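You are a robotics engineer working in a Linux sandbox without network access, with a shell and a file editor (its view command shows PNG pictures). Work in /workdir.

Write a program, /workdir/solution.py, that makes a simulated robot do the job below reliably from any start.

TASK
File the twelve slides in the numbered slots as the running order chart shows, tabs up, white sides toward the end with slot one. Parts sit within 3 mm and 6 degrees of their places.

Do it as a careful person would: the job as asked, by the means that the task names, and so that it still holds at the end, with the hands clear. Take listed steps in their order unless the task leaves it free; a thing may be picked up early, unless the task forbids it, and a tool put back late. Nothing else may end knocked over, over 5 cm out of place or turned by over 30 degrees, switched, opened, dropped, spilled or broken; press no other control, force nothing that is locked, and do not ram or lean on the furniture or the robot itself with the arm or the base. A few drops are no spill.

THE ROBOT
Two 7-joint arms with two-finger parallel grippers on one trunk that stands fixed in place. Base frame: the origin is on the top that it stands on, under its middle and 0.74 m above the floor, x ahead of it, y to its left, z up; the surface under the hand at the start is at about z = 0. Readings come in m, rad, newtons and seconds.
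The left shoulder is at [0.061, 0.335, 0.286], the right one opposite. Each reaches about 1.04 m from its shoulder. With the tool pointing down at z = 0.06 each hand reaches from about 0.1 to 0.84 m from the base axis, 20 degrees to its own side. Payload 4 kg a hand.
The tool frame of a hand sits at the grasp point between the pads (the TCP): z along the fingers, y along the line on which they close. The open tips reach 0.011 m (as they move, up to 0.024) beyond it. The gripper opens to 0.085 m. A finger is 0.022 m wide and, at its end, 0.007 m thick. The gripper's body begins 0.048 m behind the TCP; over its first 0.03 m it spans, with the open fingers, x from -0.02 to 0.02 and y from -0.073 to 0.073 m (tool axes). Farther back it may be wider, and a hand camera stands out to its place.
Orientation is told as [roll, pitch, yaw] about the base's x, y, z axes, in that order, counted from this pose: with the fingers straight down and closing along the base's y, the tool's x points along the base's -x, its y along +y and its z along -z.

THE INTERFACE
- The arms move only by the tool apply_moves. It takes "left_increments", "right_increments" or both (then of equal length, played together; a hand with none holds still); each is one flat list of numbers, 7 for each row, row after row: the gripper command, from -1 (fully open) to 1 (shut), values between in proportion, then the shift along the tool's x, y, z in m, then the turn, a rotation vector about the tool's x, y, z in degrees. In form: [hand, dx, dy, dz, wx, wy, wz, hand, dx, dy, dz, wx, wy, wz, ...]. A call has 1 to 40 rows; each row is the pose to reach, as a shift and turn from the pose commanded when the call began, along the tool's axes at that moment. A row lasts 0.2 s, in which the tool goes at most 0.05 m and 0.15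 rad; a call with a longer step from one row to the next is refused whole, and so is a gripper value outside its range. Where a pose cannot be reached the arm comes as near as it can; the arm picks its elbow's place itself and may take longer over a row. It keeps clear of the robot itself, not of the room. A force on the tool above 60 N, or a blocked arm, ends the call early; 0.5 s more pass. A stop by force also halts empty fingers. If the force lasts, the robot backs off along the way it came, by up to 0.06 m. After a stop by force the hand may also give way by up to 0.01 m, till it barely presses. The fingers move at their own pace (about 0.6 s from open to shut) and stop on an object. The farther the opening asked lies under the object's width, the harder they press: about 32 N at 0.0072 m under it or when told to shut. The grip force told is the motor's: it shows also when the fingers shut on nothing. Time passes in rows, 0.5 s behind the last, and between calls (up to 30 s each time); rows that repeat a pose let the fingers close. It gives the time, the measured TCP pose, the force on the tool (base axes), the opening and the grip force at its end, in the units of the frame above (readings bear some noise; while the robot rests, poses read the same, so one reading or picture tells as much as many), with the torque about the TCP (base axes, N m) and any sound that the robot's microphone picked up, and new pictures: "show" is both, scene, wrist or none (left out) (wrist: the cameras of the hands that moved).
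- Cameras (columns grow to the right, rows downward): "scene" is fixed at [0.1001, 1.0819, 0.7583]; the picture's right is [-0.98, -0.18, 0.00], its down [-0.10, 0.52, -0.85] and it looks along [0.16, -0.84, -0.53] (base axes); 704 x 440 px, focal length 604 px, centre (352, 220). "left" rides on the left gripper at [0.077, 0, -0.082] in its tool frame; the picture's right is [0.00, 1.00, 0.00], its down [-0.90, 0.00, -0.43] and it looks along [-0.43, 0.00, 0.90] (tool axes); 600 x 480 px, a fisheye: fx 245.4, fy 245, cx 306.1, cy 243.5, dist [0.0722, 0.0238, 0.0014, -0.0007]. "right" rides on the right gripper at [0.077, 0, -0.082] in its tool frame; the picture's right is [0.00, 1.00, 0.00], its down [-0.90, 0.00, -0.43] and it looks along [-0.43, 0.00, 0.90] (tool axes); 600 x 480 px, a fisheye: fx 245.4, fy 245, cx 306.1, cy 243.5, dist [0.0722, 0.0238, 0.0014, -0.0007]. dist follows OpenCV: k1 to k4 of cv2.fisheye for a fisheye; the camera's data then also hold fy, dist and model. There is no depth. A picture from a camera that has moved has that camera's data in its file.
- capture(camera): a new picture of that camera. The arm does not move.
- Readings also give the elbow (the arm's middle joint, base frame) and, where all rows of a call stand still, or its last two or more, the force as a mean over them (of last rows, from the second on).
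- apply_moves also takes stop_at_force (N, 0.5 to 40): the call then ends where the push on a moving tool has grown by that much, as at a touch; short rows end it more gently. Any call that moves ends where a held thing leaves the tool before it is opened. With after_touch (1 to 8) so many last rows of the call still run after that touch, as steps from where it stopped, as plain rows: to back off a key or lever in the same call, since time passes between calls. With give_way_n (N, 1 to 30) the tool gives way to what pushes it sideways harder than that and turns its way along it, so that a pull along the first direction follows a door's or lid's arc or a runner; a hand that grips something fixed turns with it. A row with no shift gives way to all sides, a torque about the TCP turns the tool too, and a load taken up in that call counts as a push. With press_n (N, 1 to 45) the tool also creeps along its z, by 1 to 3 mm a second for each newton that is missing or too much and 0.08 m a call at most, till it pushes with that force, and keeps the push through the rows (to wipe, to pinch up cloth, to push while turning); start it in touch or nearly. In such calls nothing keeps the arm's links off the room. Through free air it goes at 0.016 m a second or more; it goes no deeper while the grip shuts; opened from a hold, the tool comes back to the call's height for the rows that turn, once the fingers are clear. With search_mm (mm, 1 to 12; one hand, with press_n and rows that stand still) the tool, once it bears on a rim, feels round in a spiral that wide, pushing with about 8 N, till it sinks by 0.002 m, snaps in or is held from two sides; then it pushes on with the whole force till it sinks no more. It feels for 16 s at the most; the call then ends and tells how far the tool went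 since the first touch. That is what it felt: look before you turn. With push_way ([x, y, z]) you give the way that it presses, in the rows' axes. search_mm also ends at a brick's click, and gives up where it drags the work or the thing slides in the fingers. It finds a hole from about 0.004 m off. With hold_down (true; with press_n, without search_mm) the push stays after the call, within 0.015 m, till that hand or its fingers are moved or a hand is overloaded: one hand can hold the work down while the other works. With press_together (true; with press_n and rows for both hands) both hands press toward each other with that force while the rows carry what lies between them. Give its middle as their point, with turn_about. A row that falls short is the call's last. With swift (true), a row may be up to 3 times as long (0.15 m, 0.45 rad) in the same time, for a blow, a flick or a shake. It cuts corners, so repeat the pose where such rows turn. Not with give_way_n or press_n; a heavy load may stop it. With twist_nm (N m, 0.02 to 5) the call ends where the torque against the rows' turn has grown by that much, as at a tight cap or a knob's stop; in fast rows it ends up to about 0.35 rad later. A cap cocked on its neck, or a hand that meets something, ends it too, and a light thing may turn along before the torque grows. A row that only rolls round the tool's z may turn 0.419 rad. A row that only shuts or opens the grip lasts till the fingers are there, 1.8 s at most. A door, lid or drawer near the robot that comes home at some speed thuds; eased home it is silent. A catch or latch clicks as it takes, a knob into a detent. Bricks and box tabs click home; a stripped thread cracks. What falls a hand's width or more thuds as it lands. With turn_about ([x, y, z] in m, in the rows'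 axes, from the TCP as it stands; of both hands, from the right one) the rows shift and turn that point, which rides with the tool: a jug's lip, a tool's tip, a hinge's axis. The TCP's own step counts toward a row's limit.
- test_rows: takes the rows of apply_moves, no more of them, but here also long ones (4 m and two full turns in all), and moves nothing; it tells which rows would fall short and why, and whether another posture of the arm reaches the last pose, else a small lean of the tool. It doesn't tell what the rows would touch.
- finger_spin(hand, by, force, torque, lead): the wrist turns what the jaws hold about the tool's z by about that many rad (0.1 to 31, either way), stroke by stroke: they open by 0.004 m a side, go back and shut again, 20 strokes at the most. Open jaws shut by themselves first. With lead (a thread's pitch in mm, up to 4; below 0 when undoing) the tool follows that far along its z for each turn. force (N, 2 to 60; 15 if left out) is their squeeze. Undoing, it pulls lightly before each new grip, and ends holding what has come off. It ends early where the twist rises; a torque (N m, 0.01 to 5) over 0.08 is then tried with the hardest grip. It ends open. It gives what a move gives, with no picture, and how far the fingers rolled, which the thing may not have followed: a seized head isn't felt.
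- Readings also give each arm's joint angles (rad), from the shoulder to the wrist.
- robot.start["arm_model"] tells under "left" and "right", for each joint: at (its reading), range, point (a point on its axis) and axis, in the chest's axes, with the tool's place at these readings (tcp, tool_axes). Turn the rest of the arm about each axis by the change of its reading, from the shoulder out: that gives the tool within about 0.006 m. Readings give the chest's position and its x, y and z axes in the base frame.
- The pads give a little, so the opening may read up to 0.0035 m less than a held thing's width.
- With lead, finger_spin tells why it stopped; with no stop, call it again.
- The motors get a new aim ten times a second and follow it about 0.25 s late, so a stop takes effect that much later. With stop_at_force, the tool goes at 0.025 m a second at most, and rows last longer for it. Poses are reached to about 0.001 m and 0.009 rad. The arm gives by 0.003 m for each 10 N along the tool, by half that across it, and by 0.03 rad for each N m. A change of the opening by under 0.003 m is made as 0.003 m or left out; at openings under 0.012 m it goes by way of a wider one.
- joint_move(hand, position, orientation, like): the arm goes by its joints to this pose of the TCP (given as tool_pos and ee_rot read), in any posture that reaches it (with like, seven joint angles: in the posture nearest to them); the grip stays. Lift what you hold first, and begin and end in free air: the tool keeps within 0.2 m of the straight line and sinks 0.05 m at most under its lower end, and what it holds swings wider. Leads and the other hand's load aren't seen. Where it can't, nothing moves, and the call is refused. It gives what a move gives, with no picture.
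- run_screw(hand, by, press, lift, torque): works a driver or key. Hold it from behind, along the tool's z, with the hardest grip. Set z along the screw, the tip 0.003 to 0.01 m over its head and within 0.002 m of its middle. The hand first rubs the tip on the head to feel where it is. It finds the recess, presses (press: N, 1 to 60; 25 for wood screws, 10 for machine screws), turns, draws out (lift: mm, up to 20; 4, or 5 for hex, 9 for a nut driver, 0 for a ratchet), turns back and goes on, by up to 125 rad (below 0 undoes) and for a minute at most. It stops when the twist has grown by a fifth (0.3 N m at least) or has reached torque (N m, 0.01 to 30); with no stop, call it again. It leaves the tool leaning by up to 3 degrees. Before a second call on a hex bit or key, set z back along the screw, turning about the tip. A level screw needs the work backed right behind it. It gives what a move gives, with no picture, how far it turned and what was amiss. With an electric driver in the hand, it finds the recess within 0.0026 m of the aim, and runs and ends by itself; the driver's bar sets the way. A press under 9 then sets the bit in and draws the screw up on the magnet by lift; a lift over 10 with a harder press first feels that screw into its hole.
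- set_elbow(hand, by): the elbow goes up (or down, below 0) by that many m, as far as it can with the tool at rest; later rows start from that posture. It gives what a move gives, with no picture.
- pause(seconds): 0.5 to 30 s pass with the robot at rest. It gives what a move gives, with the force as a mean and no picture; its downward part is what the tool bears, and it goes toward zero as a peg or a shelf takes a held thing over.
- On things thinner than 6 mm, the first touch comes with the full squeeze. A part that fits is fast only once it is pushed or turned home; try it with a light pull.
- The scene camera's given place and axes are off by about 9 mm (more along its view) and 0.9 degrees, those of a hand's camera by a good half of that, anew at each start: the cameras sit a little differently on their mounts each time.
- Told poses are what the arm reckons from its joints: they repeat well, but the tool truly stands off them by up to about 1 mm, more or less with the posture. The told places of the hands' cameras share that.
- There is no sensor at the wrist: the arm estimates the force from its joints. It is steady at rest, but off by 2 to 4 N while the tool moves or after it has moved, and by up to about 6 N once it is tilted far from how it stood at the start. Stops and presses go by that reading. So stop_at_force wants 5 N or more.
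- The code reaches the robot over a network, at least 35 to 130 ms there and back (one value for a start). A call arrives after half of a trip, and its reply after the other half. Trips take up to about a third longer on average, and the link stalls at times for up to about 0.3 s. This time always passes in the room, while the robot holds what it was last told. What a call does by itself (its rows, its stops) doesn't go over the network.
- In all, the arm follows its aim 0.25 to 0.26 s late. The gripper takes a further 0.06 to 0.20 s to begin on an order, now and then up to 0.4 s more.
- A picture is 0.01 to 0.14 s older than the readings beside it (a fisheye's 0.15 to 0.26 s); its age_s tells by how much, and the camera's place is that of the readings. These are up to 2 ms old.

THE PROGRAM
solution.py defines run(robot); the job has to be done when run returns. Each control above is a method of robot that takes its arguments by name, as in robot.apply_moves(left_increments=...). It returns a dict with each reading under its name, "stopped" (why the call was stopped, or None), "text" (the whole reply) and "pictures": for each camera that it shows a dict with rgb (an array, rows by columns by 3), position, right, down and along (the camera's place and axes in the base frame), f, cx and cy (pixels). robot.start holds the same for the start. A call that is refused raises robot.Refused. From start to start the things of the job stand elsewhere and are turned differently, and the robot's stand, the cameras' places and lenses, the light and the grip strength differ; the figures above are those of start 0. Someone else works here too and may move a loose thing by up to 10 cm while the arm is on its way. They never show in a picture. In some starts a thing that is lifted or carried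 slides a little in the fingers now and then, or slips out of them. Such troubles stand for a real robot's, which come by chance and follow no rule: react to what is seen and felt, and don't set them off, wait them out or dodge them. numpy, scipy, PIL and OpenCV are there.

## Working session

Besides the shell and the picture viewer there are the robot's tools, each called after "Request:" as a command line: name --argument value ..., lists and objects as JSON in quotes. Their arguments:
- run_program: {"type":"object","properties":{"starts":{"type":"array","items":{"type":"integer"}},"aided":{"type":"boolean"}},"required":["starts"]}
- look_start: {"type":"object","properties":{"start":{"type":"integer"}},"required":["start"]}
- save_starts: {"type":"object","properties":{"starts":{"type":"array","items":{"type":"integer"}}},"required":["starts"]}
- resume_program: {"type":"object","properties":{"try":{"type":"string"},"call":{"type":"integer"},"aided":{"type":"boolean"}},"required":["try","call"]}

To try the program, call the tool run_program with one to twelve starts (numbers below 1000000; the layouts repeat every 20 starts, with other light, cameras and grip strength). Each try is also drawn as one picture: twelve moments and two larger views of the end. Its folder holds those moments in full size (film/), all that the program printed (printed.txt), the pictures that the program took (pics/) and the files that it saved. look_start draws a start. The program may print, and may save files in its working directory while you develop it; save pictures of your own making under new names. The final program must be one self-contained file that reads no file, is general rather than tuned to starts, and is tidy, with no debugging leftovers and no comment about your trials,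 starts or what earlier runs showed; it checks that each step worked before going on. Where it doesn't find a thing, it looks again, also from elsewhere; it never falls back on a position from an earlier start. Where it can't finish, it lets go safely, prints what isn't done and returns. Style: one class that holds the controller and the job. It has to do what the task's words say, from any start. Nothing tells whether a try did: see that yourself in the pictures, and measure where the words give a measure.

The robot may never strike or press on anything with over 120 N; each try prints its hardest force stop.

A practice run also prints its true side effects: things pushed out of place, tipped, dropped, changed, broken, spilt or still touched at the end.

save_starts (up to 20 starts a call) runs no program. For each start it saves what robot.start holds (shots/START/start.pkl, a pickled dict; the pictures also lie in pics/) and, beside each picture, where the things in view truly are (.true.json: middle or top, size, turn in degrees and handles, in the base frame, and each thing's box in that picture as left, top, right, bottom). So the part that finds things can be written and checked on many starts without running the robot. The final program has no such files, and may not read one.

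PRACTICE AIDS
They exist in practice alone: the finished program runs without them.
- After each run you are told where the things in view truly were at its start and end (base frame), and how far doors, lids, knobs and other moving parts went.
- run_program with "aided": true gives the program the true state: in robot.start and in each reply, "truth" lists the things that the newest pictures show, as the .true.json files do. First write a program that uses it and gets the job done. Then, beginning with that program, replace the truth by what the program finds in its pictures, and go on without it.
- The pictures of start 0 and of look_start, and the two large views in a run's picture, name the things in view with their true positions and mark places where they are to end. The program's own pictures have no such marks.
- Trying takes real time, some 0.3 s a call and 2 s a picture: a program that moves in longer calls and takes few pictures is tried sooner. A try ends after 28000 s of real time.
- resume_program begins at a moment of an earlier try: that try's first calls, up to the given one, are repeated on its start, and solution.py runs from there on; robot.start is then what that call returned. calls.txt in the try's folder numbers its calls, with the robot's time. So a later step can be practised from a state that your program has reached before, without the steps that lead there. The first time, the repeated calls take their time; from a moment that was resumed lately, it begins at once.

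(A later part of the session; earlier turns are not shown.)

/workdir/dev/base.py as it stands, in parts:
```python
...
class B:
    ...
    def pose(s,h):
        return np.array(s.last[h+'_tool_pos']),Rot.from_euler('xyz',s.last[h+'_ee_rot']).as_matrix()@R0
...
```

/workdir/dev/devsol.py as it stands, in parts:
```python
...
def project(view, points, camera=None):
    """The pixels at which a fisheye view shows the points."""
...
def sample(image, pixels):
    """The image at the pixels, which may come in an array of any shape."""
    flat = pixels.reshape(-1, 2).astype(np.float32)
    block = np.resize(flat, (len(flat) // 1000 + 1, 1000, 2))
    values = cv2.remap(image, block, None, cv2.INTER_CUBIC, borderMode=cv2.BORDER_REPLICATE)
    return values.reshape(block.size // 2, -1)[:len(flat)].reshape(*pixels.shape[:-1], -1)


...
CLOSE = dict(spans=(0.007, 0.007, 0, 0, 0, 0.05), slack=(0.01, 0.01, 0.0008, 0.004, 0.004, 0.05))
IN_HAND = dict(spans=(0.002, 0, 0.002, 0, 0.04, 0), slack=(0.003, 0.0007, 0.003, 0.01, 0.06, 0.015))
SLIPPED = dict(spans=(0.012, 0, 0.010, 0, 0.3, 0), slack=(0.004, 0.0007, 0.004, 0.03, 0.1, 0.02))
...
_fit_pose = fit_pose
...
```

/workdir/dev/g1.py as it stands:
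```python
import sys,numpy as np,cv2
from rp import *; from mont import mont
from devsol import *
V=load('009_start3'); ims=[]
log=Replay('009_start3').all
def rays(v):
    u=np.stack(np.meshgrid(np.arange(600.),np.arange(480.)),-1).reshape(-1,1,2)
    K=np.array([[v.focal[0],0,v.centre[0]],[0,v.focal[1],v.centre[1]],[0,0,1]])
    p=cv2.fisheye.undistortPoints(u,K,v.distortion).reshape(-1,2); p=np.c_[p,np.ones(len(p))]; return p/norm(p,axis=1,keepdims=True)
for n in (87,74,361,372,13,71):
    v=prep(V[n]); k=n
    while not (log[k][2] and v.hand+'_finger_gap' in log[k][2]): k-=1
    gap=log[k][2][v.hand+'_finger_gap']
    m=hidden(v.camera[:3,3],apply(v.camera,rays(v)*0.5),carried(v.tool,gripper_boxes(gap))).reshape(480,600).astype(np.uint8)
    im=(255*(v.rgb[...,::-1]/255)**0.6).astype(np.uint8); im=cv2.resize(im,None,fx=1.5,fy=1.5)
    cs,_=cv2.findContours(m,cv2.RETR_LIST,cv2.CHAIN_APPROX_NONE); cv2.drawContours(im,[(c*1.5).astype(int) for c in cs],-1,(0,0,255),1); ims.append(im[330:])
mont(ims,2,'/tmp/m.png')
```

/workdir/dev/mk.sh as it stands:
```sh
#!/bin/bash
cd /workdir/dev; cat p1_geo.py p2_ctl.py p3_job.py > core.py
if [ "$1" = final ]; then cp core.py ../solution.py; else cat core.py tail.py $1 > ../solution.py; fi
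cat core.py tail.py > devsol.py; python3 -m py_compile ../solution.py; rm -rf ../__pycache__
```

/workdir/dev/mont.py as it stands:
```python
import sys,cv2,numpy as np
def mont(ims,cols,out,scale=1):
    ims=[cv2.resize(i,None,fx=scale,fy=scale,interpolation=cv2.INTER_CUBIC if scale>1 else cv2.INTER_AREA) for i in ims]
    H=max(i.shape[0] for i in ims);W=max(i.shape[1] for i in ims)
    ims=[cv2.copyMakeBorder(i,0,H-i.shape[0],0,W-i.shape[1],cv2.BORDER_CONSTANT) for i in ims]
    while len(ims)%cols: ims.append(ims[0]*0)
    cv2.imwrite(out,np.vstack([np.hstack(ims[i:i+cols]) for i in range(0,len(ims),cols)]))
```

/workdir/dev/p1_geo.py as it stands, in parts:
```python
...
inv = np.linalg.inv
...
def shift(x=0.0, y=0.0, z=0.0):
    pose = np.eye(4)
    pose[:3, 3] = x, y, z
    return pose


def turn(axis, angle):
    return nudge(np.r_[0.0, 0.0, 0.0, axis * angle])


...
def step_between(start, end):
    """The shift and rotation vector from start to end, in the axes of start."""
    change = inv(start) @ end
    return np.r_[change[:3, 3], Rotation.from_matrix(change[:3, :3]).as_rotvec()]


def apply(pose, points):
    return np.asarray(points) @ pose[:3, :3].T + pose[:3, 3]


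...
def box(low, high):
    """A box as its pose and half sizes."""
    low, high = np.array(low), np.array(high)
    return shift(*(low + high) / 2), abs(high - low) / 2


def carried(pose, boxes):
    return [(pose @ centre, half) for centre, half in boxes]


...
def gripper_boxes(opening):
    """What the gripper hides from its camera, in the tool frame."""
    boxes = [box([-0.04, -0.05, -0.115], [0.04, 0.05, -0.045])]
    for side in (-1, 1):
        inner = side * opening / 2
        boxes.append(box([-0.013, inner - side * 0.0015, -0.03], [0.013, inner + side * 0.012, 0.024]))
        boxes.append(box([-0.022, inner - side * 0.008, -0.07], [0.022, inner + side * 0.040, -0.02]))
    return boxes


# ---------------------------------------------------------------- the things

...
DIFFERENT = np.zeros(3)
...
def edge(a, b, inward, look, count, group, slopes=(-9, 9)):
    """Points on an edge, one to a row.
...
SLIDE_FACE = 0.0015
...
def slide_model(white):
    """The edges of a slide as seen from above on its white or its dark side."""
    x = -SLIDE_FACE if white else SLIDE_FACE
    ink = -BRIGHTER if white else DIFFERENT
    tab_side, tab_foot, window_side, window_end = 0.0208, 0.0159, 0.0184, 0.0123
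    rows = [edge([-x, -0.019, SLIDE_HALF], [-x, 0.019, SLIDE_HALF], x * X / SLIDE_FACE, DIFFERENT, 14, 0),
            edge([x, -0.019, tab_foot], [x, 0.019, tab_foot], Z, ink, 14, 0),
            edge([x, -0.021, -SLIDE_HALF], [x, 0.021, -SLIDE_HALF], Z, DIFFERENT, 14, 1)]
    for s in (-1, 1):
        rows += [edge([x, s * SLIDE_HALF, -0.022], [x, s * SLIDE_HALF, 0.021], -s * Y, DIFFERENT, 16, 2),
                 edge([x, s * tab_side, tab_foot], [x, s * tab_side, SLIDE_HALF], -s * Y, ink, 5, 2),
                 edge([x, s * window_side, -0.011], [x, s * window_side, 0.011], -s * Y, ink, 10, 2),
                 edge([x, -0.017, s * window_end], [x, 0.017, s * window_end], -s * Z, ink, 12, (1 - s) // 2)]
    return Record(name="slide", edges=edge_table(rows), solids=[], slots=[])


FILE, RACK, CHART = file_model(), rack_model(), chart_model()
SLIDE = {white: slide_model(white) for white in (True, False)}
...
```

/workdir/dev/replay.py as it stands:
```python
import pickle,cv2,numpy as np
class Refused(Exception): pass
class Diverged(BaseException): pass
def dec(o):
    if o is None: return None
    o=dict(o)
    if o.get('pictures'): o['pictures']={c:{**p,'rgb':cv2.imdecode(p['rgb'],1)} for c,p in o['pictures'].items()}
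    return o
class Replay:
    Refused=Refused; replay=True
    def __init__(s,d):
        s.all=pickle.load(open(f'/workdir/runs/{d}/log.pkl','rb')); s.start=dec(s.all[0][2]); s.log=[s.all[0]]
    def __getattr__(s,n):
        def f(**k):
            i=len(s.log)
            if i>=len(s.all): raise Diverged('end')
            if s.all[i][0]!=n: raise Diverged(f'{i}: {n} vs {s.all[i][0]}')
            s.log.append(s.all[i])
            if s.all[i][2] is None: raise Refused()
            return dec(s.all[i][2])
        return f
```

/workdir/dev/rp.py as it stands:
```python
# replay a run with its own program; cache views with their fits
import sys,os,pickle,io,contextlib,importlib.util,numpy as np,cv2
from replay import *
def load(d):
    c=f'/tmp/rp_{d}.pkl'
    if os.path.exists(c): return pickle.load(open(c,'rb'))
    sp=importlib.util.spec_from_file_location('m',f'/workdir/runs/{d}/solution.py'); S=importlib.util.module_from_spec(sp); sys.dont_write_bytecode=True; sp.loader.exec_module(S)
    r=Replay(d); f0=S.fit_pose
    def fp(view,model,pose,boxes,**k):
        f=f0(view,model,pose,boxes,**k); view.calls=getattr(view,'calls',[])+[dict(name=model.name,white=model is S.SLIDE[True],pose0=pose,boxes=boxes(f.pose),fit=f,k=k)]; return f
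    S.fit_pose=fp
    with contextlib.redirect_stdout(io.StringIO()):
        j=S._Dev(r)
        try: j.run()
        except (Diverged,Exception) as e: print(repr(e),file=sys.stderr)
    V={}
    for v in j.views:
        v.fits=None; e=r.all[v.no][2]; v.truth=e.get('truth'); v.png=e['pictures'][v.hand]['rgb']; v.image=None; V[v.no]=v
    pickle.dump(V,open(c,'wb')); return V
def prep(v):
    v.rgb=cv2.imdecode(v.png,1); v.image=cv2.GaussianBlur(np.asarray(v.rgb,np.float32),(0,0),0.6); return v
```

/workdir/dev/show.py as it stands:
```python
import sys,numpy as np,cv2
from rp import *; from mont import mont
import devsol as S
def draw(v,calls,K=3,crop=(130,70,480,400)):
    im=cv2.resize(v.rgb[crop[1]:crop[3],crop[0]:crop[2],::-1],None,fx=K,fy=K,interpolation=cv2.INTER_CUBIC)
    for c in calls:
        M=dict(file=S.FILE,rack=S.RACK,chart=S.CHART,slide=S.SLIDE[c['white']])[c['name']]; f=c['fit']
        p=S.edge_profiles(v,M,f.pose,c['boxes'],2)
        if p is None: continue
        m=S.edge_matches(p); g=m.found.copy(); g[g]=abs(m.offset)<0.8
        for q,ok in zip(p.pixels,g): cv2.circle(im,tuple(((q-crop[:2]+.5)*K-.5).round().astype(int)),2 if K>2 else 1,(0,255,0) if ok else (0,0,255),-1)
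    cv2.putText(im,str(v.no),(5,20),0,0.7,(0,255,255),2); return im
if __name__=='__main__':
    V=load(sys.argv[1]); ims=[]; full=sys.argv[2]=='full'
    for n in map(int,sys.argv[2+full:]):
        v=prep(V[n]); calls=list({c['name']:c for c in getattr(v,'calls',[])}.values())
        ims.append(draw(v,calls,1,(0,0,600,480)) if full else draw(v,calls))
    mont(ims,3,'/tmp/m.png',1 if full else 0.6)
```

View /tmp/m.png

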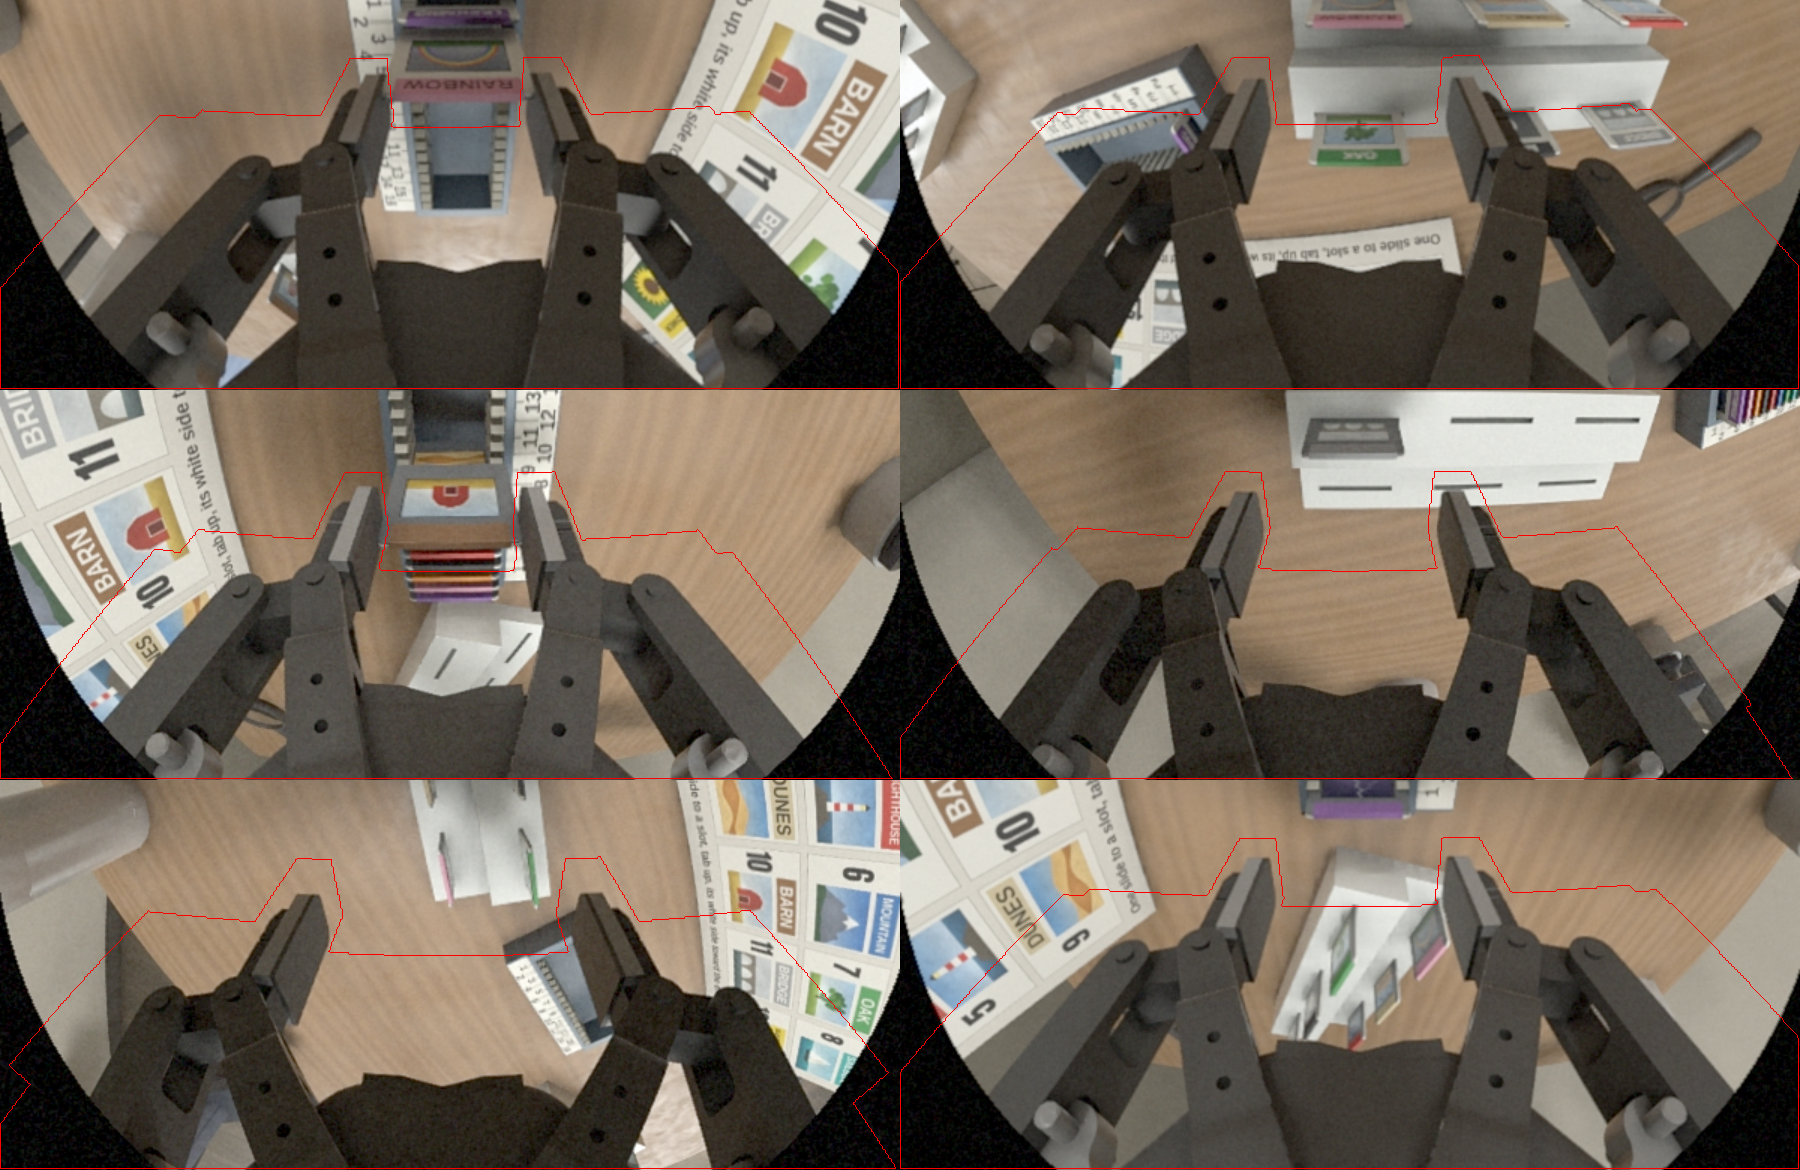

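```bash
cd /workdir/dev; python3 - <<'E'
s=open('p1_geo.py').read()
s=s.replace("boxes = [box([-0.04, -0.05, -0.115], [0.04, 0.05, -0.045])]","boxes = [box([-0.023, -0.05, -0.115], [0.023, 0.05, -0.045])]")
s=s.replace("box([-0.013, inner - side * 0.0015, -0.03], [0.013, inner + side * 0.012, 0.024])","box([-0.012, inner - side * 0.001, -0.03], [0.012, inner + side * 0.012, 0.022])")
s=s.replace("box([-0.022, inner - side * 0.008, -0.07], [0.022, inner + side * 0.040, -0.02])","box([-0.016, inner + side * 0.002, -0.04], [0.016, inner + side * 0.040, -0.021])")
s=s.replace("""    return boxes


# ---------------------------------------------------------------- the things""","""        boxes.append(box([-0.021, side * min(opening / 2 - 0.008, 0.018), -0.07], [0.021, inner + side * 0.045, -0.033]))
    return boxes


# ---------------------------------------------------------------- the things""")
i=s.index("    tab_side, tab_foot, window_side, window_end ="); j=s.index('    return Record(name="slide"')
s=s[:i]+"""    top, foot, side, tab_side, tab_foot, window_foot = 0.0255, -0.0241, 0.0248, 0.0208, 0.0161, -0.0128
    window_side, window_top = (0.0185, 0.0121) if white else (0.0179, 0.0117)
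    rows = [edge([-x, -0.019, top], [-x, 0.019, top], x * X / SLIDE_FACE, DIFFERENT, 14, 0),
            edge([x, -0.019, tab_foot], [x, 0.019, tab_foot], Z, ink, 14, 0),
            edge([x, -0.017, window_top], [x, 0.017, window_top], -Z, ink, 12, 0),
            edge([x, -0.017, window_foot], [x, 0.017, window_foot], Z, ink, 12, 1),
            edge([x, -0.021, foot], [x, 0.021, foot], Z, DIFFERENT, 14, 1)]
    for s in (-1, 1):
        rows += [edge([x, s * side, -0.022], [x, s * side, 0.021], -s * Y, DIFFERENT, 16, 2),
                 edge([x, s * tab_side, tab_foot], [x, s * tab_side, top], -s * Y, ink, 5, 2),
                 edge([x, s * window_side, -0.011], [x, s * window_side, 0.011], -s * Y, ink, 10, 2)]
"""+s[j:]
open('p1_geo.py','w').write(s)
E
./mk.sh; python3 g1.py
cat > h1.py <<'E'
import sys,numpy as np,cv2
from rp import *
import devsol as S
from devsol import *
rng=np.random.default_rng(0); F=S._fit_pose
for d in sys.argv[1:]:
  V=load(d)
  for n,v in V.items():
    cs=[c for c in getattr(v,'calls',[]) if c['name']=='slide' and c['k']==IN_HAND]
    if not cs or n>385: continue
    prep(v); c=cs[0]; v.boxes=carried(v.tool,gripper_boxes(0.05)); M=SLIDE[c['white']]
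    f=F(v,M,c['pose0'],lambda p:c['boxes'],**IN_HAND); e=step_between(c['pose0'],f.pose)
    out=[]
    for k in range(6):
        piv=shift(z=0.019); slip=piv@turn(Y,rng.uniform(-.25,.25))@inv(piv)@shift(rng.uniform(-.003,.003),0,rng.uniform(-.003,.008))
        p0=f.pose@slip; a=F(v,M,p0,lambda p:c['boxes'],**IN_HAND); b=F(v,M,p0,lambda p:c['boxes'],**SLIPPED)
        if b.share>0.4: b=F(v,M,b.pose,lambda p:c['boxes'],**IN_HAND)
        er=apply(inv(f.pose)@b.pose,[0,0,-.025])-[0,0,-.025]
        out.append('%.2f/%.2f %4.1f'%(a.share,b.share,er[0]*1000))
    ff=[c for c in v.calls if c['name']=='file']; s=''
    if ff: g=F(v,FILE,ff[0]['pose0'],lambda p:ff[0]['boxes'],**CLOSE); s='file %.2f %.2f %d'%(g.support,g.share,len(g.matches.points))
    print(n,'W' if c['white'] else 'D','%.2f %.2f'%(f.support,f.share),np.round(e[:3]*1000,1),round(np.degrees(e[4]),1),'|',' | '.join(out),s)
E
python3 h1.py 009_start3
```

```text
57 D 0.64 0.76 [ 0.2 -0.1 -0.7] 0.0 | 0.76/0.76  0.0 | 0.51/0.76  0.0 | 0.76/0.76  0.0 | 0.44/0.76  0.0 | 0.43/0.76 -0.0 | 0.37/0.76  0.0 
60 D 0.79 0.88 [0.3 0.5 0.7] -0.2 | 0.87/0.84 -0.1 | 0.52/0.87 -0.1 | 0.53/0.87 -0.1 | 0.61/0.85 -0.1 | 0.74/0.85 -0.0 | 0.73/0.86 -0.1 file 1.00 1.00 148
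63 D 0.77 0.87 [0.7 0.2 1.1] -0.3 | 0.95/0.86 -0.0 | 0.87/0.85 -0.0 | 0.86/0.85 -0.0 | 0.53/0.84 -0.0 | 0.50/0.85 -0.0 | 0.50/0.84 -0.1 file 1.00 1.00 133
81 W 0.93 0.95 [0.1 1.1 0.4] -0.1 | 0.95/0.96  0.0 | 0.95/0.96  0.0 | 0.96/0.95  0.0 | 0.95/0.96  0.0 | 0.51/0.97  0.0 | 0.47/0.60  0.5 
84 W 0.90 0.94 [-0.5  0.4 -1. ] 0.1 | 0.95/0.94  0.0 | 0.56/0.94  0.0 | 0.42/0.94  0.0 | 0.96/0.94  0.0 | 0.95/0.94  0.0 | 0.39/0.94  0.0 file 0.85 0.91 100
87 W 0.89 0.92 [ 0.5 -0.1 -0.1] -0.2 | 0.91/0.92  0.0 | 0.50/0.92 -0.0 | 0.39/0.92  0.0 | 0.91/0.93 -0.0 | 0.94/0.92  0.0 | 0.91/0.92 -0.0 file 0.68 0.91 79
95 W 0.95 0.97 [-0.2  0.  -0.4] -0.3 | 0.42/0.97  0.0 | 0.49/0.97  0.0 | 0.48/0.97  0.0 | 0.46/0.97  0.0 | 0.58/0.97  0.0 | 0.97/0.97  0.0 file 0.81 0.88 100
98 W 0.93 0.95 [ 0.3 -0.1 -0.2] -0.4 | 0.95/0.95  0.0 | 0.62/0.95  0.0 | 0.94/0.95  0.0 | 0.65/0.94  0.0 | 0.54/0.94  0.0 | 0.95/0.95  0.0 file 0.27 0.80 77
106 W 0.95 0.98 [ 0.4  0.2 -1. ] -0.3 | 0.98/0.98  0.0 | 0.48/0.98  0.0 | 0.40/0.98  0.0 | 0.98/0.98  0.0 | 0.35/0.98  0.0 | 0.55/0.98  0.0 file 0.81 0.89 104
109 W 0.84 0.89 [ 0.3  0.  -0.1] -0.4 | 0.53/0.89 -0.0 | 0.61/0.89 -0.0 | 0.90/0.89 -0.0 | 0.89/0.89 -0.0 | 0.89/0.89 -0.0 | 0.54/0.89 -0.0 file 0.73 0.92 76
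127 D 0.93 0.94 [-0.7  0.2 -1.1] 0.1 | 0.50/0.94 -0.0 | 0.93/0.95 -0.0 | 0.94/0.94 -0.0 | 0.94/0.94 -0.0 | 0.57/0.95 -0.0 | 0.64/0.94 -0.0 
130 D 0.85 0.90 [0.7 0.6 1.1] -0.6 | 0.53/0.91  0.0 | 0.68/0.91  0.0 | 0.58/0.63 -3.5 | 0.53/0.91  0.0 | 0.69/0.91  0.0 | 0.50/0.91  0.0 file 1.00 1.00 119
133 D 0.82 0.89 [0.1 0.1 0.8] -0.7 | 0.58/0.65 -4.2 | 0.60/0.64 -4.4 | 0.58/0.89  0.0 | 0.89/0.90  0.0 | 0.76/0.65 -4.2 | 0.90/0.65 -4.2 file 1.00 1.00 139
151 W 1.00 1.00 [-0.4  0.9  0.2] -0.2 | 0.48/1.00  0.0 | 0.64/1.00  0.0 | 0.27/1.00  0.0 | 1.00/1.00  0.0 | 1.00/1.00  0.0 | 1.00/1.00  0.0 
154 W 0.95 0.97 [-0.5 -0.2 -0.6] 0.3 | 0.42/0.97  0.0 | 0.97/0.97  0.0 | 0.59/0.97  0.0 | 0.97/0.97  0.0 | 0.97/0.97  0.0 | 0.53/0.97  0.0 file 0.77 0.87 104
157 W 0.92 0.96 [ 0.5  0.1 -0.2] -0.0 | 0.96/0.96  0.0 | 0.57/0.96  0.0 | 0.56/0.96  0.0 | 0.61/0.96  0.0 | 0.62/0.96  0.0 | 0.56/0.96  0.0 file 0.81 0.90 115
165 W 0.95 0.97 [-0.1  0.2 -0.5] -0.5 | 0.97/0.97 -0.0 | 0.52/0.97 -0.0 | 0.97/0.97 -0.0 | 0.55/0.97 -0.0 | 0.44/0.97 -0.0 | 0.58/0.97 -0.0 file 0.85 0.91 102
168 W 0.93 0.96 [-0.2 -0.2 -0.3] -0.0 | 0.59/0.96  0.0 | 0.96/0.96  0.0 | 0.95/0.96  0.0 | 0.48/0.96  0.0 | 0.51/0.96  0.0 | 0.96/0.96  0.0 file 0.82 0.89 99
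188 D 0.98 0.99 [-0.  -1.4 -0.2] -0.2 | 0.83/0.98  0.0 | 0.83/0.99  0.0 | 0.48/0.98  0.0 | 0.51/0.97  0.0 | 0.68/0.98  0.0 | 0.55/0.98  0.0 
191 D 0.90 0.96 [0.8 0.3 0.3] -0.3 | 0.64/0.96 -0.0 | 0.55/0.96 -0.0 | 0.95/0.96 -0.0 | 0.68/0.96 -0.0 | 0.69/0.96 -0.0 | 0.64/0.96 -0.0 file 1.00 1.00 97
194 D 0.87 0.94 [0.2 0.3 0.4] -0.3 | 0.64/0.94  0.0 | 0.72/0.94  0.0 | 0.68/0.71 -4.6 | 0.52/0.94  0.0 | 0.63/0.94  0.0 | 0.63/0.94 -0.0 
199 D 0.90 0.96 [0.4 0.1 0.4] -0.3 | 0.96/0.96 -0.0 | 0.55/0.96  0.0 | 0.67/0.96  0.0 | 0.96/0.96 -0.0 | 0.68/0.96  0.0 | 0.73/0.96  0.0 file 1.00 1.00 98
202 D 0.88 0.95 [ 0.8 -0.1  0.6] -0.3 | 0.66/0.96 -0.0 | 0.55/0.70 -4.7 | 0.60/0.95  0.0 | 0.56/0.68 -5.0 | 0.51/0.95  0.0 | 0.96/0.96 -0.0 
207 D 0.93 0.97 [ 0.2 -0.3  0.2] -0.4 | 0.60/0.67 -5.3 | 0.62/0.98  0.0 | 0.64/0.98  0.0 | 0.49/0.98  0.0 | 0.98/0.98  0.0 | 0.98/0.98 -0.0 file 1.00 1.00 97
210 D 0.88 0.92 [0.9 0.3 0.6] -0.5 | 0.67/0.92 -0.0 | 0.92/0.92 -0.0 | 0.53/0.92 -0.0 | 0.58/0.92 -0.0 | 0.92/0.92  0.0 | 0.92/0.92 -0.0 
215 D 0.94 0.97 [0.6 0.3 0.3] -0.4 | 0.65/0.97  0.0 | 0.97/0.97  0.0 | 0.61/0.97  0.0 | 0.69/0.97 -0.0 | 0.67/0.97  0.0 | 0.97/0.97  0.0 file 1.00 1.00 98
218 D 0.87 0.93 [ 0.6 -0.   0.6] -0.2 | 0.93/0.93 -0.0 | 0.60/0.93  0.0 | 0.49/0.93  0.0 | 0.93/0.93  0.0 | 0.93/0.93  0.0 | 0.93/0.93  0.0 file 1.00 1.00 91
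236 D 0.94 0.97 [-0.9 -0.8 -0.6] -0.4 | 0.97/0.98  0.0 | 0.97/0.98  0.0 | 0.98/0.98  0.0 | 0.53/0.97  0.0 | 0.98/0.97  0.0 | 0.56/0.97  0.0 
239 D 0.96 0.97 [1.6 0.  0.8] 0.1 | 0.61/0.97  0.0 | 0.44/0.97  0.0 | 0.77/0.97  0.0 | 0.52/0.97  0.0 | 0.97/0.97  0.0 | 0.64/0.97  0.0 file 1.00 1.00 92
242 D 0.89 0.95 [1.1 0.1 0.2] -0.2 | 0.78/0.96  0.0 | 0.51/0.96  0.0 | 0.64/0.96  0.0 | 0.47/0.96  0.0 | 0.76/0.95  0.0 | 0.70/0.96  0.0 file 1.00 1.00 87
260 D 0.96 0.98 [-0.5 -0.4 -1. ] -0.4 | 0.65/0.98  0.0 | 0.98/0.98  0.0 | 0.70/0.98  0.0 | 0.55/0.98  0.0 | 0.73/0.98  0.0 | 0.51/0.98  0.0 
263 D 0.97 0.98 [ 1.  -0.2  0.7] -0.2 | 0.98/0.98 -0.0 | 0.64/0.98 -0.0 | 0.63/0.98 -0.0 | 0.61/0.98 -0.0 | 0.98/0.98 -0.0 | 0.98/0.98 -0.0 file 1.00 1.00 87
266 D 0.92 0.97 [ 1.6 -0.   0.9] -0.5 | 0.58/0.97  0.0 | 0.97/0.97  0.0 | 0.53/0.97  0.0 | 0.65/0.97  0.0 | 0.58/0.97  0.0 | 0.97/0.97  0.0 file 1.00 1.00 80
286 D 0.77 0.93 [-0.4  0.4 -0.6] 0.1 | 0.58/0.93 -0.0 | 0.58/0.93 -0.0 | 0.37/0.93 -0.0 | 0.93/0.93 -0.0 | 0.43/0.93 -0.0 | 0.44/0.93 -0.0 
289 D 0.77 0.94 [0.6 0.7 1.9] -0.4 | 0.68/0.94  0.0 | 0.94/0.94  0.0 | 0.37/0.94  0.0 | 0.65/0.63 -3.1 | 0.77/0.66 -4.9 | 0.96/0.94  0.0 file 1.00 1.00 79
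292 D 0.88 0.93 [1.3 0.2 2.5] 0.7 | 0.59/0.93  0.0 | 0.61/0.93  0.0 | 0.93/0.93  0.0 | 0.54/0.93  0.0 | 0.58/0.60 -4.0 | 0.93/0.93  0.0 file 1.00 1.00 67
300 D 0.92 0.97 [ 0.6 -0.1  1. ] -0.1 | 0.80/0.97  0.0 | 0.97/0.97  0.0 | 0.58/0.65 -5.0 | 0.49/0.97  0.0 | 0.48/0.67 -5.2 | 0.97/0.97  0.0 file 1.00 1.00 80
303 D 0.90 0.94 [1.1 0.  2. ] -0.2 | 0.77/0.94  0.0 | 0.80/0.94  0.0 | 0.61/0.93  0.0 | 0.51/0.94  0.0 | 0.92/0.94  0.0 | 0.78/0.94  0.0 file 1.00 1.00 83
321 W 0.80 0.91 [-0.3  0.5  0.5] 0.1 | 0.62/0.91 -0.0 | 0.55/0.91 -0.0 | 0.62/0.91 -0.0 | 0.92/0.92  0.0 | 0.53/0.91 -0.0 | 0.91/0.91 -0.0 
324 W 0.80 0.92 [-1.2  0.3 -0.9] 0.6 | 0.92/0.92  0.0 | 0.50/0.93  0.0 | 0.92/0.92  0.0 | 0.93/0.92  0.0 | 0.55/0.92  0.0 | 0.54/0.92  0.0 file 1.00 1.00 103
327 W 0.08 0.78 [ 0.8  0.1 -0.1] -0.0 | 0.50/0.77  0.0 | 0.77/0.78 -0.0 | 0.77/0.77 -0.0 | 0.77/0.77  0.0 | 0.52/0.78  0.0 | 0.64/0.78 -0.0 
332 W 0.82 0.94 [ 0.5 -0.2 -0.3] 0.1 | 0.56/0.93  0.0 | 0.93/0.94  0.0 | 0.27/0.93  0.0 | 0.57/0.93  0.0 | 0.61/0.94  0.0 | 0.48/0.93  0.0 file 1.00 1.00 111
335 W 0.17 0.81 [-0.   0.2 -0.4] 0.3 | 0.81/0.81  0.0 | 0.81/0.81  0.0 | 0.80/0.81  0.0 | 0.42/0.81  0.0 | 0.81/0.81  0.0 | 0.81/0.81  0.0 file 1.00 1.00 111
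355 D 0.85 0.95 [-0.2 -1.1 -0.1] 0.2 | 0.95/0.95 -0.0 | 0.65/0.95 -0.0 | 0.53/0.95 -0.0 | 0.64/0.95 -0.0 | 0.56/0.95 -0.0 | 0.64/0.95 -0.0 
358 D 0.73 0.92 [1.2 0.1 0.6] -0.5 | 0.47/0.91 -0.0 | 0.91/0.92 -0.0 | 0.91/0.91 -0.0 | 0.52/0.91 -0.0 | 0.66/0.91 -0.0 | 0.79/0.91 -0.0 file 0.96 0.99 71
361 D 0.73 0.92 [1.2 0.4 1. ] -0.2 | 0.65/0.93 -0.0 | 0.50/0.92 -0.0 | 0.88/0.92 -0.0 | 0.59/0.92 -0.0 | 0.79/0.92 -0.0 | 0.75/0.92 -0.0 file 0.70 0.88 63
379 D 0.85 0.92 [-0.7 -0.5  0.1] -0.0 | 0.47/0.92  0.0 | 0.64/0.92  0.0 | 0.54/0.92  0.0 | 0.56/0.92  0.0 | 0.91/0.92  0.0 | 0.60/0.91  0.0 
382 D 0.87 0.93 [-0.4 -0.2  0.2] -0.1 | 0.64/0.92  0.0 | 0.53/0.64 -1.2 | 0.67/0.66 -1.1 | 0.58/0.93 -0.0 | 0.93/0.92  0.0 | 0.92/0.93 -0.0 
385 D 0.88 0.93 [-0.  -0.1  0.1] -0.2 | 0.59/0.93 -0.0 | 0.59/0.67 -1.3 | 0.66/0.93  0.0 | 0.60/0.93 -0.0 | 0.62/0.93 -0.0 | 0.75/0.67 -1.1 
```

View /tmp/m.png

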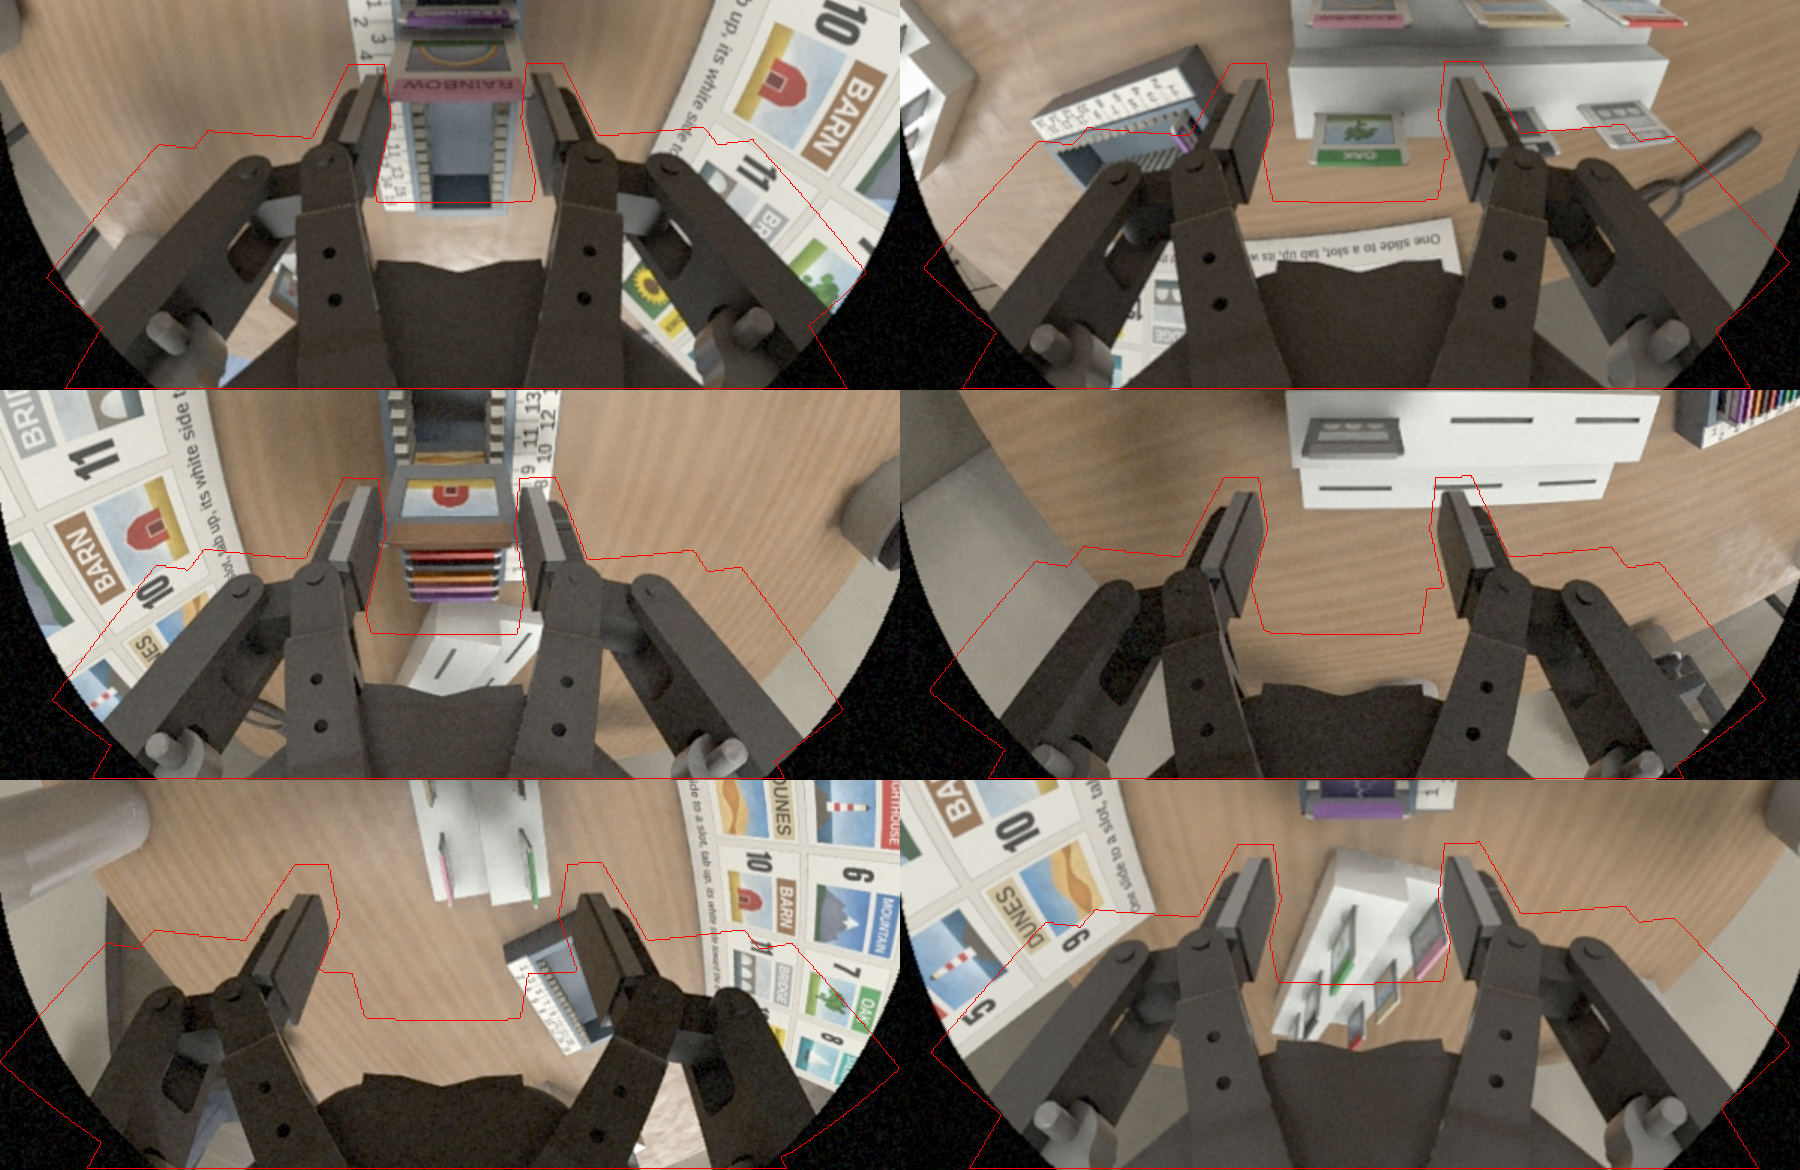

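```bash
cd /workdir/dev; cat > h2.py <<'E'
import sys,numpy as np,cv2
from rp import *
from devsol import *
import devsol as S
from show import draw; from mont import mont
V=load(sys.argv[1]); ims=[]
for n in map(int,sys.argv[2:]):
    v=prep(V[n]); c=[c for c in v.calls if c['name']=='file'][0]; v.boxes=carried(v.tool,gripper_boxes(0.05))
    c['fit']=S._fit_pose(v,FILE,c['pose0'],lambda p:c['boxes'],**CLOSE); v.rgb=(255*(v.rgb/255)**0.7).astype(np.uint8)
    ims.append(draw(v,[c],4,(210,150,400,390)))
mont(ims,3,'/tmp/m.png',0.8)
E
python3 h2.py 009_start3 98 109 361
```

```text
(no output)
```

View /tmp/m.png

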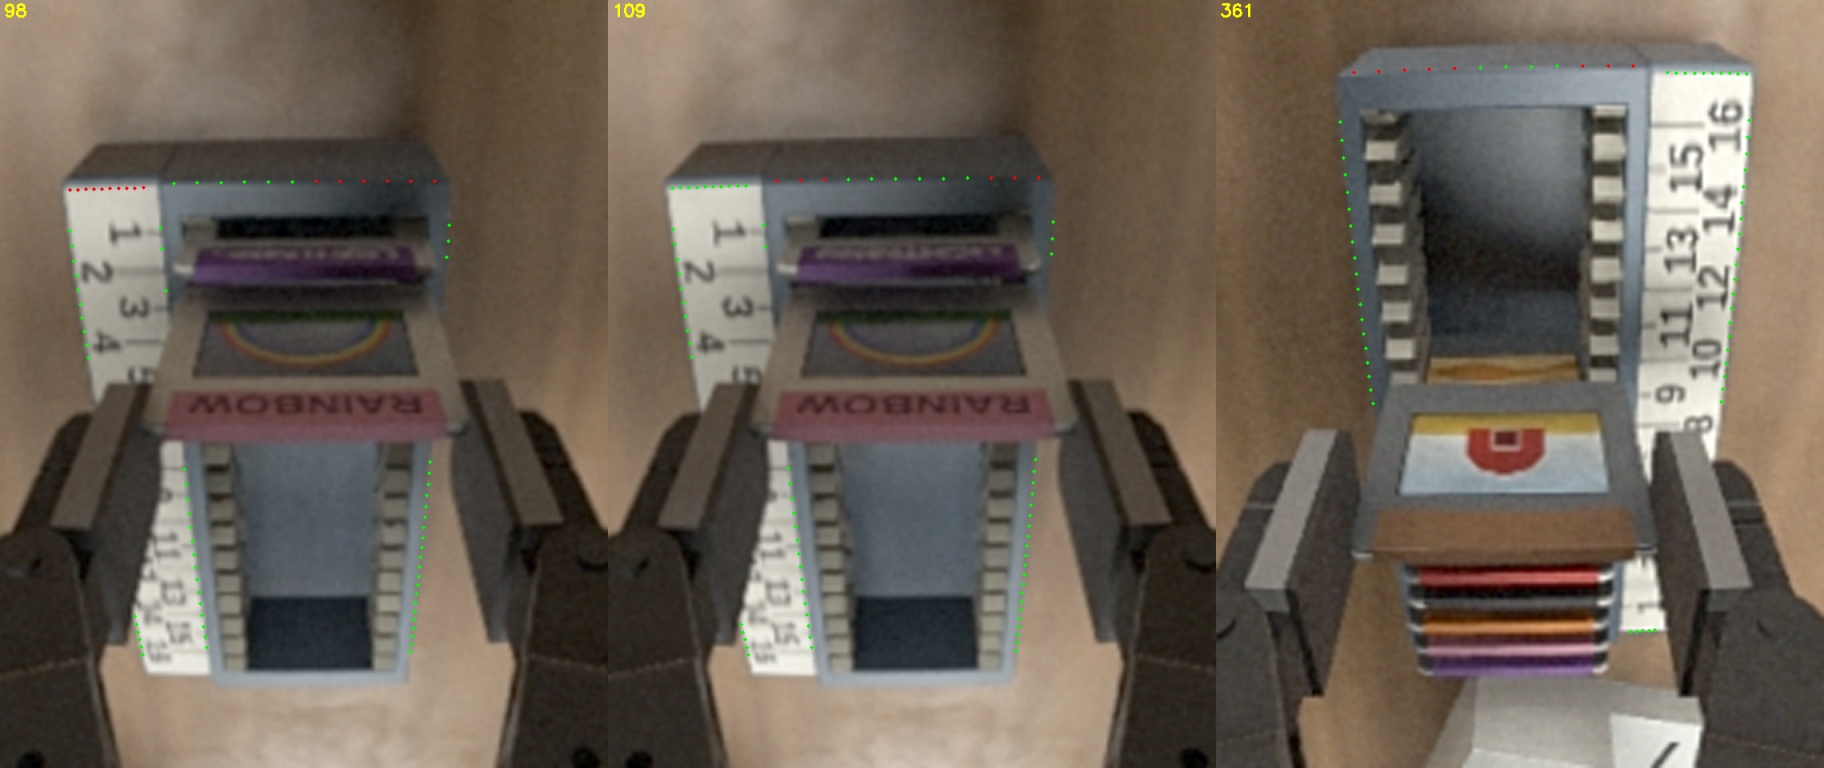

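```bash
cd /workdir/dev; cat > r2.py <<'E'
import pickle,numpy as np,cv2
import devsol as S
from devsol import *
from rp import *
from mont import mont
V=load('009_start3'); ims=[]; res=0.0001
for n in (60,71,133,343,358):
    v=prep(V[n]); c=[c for c in v.calls if c['name']=='file'][0]; pose=c['fit'].pose
    xs=np.arange(-0.085,0.085,res); ys=np.arange(0.033,-0.033,-res)
    P=np.stack([*np.meshgrid(xs,ys),np.full((len(ys),len(xs)),0.037)],-1)
    im=sample(v.rgb.astype(np.float32),project(v,apply(pose,P))); im=(255*(im.clip(0,255)/255)**0.7).astype(np.uint8)[...,::-1].copy()
    for k in range(17):
        for y in (-.025,-.02,.02,.025): cv2.circle(im,(int(((k-8)*.009+.085)/res),int((.033-y)/res)),2,(0,0,255),-1)
    cv2.putText(im,str(np.round(apply(inv(pose),v.camera[:3,3]),3)),(5,20),0,0.7,(0,255,255),2)
    ims.append(np.vstack([im[:160],im[-160:]]))
mont(ims,1,'/tmp/m.png')
E
python3 r2.py
```

```text
(no output)
```

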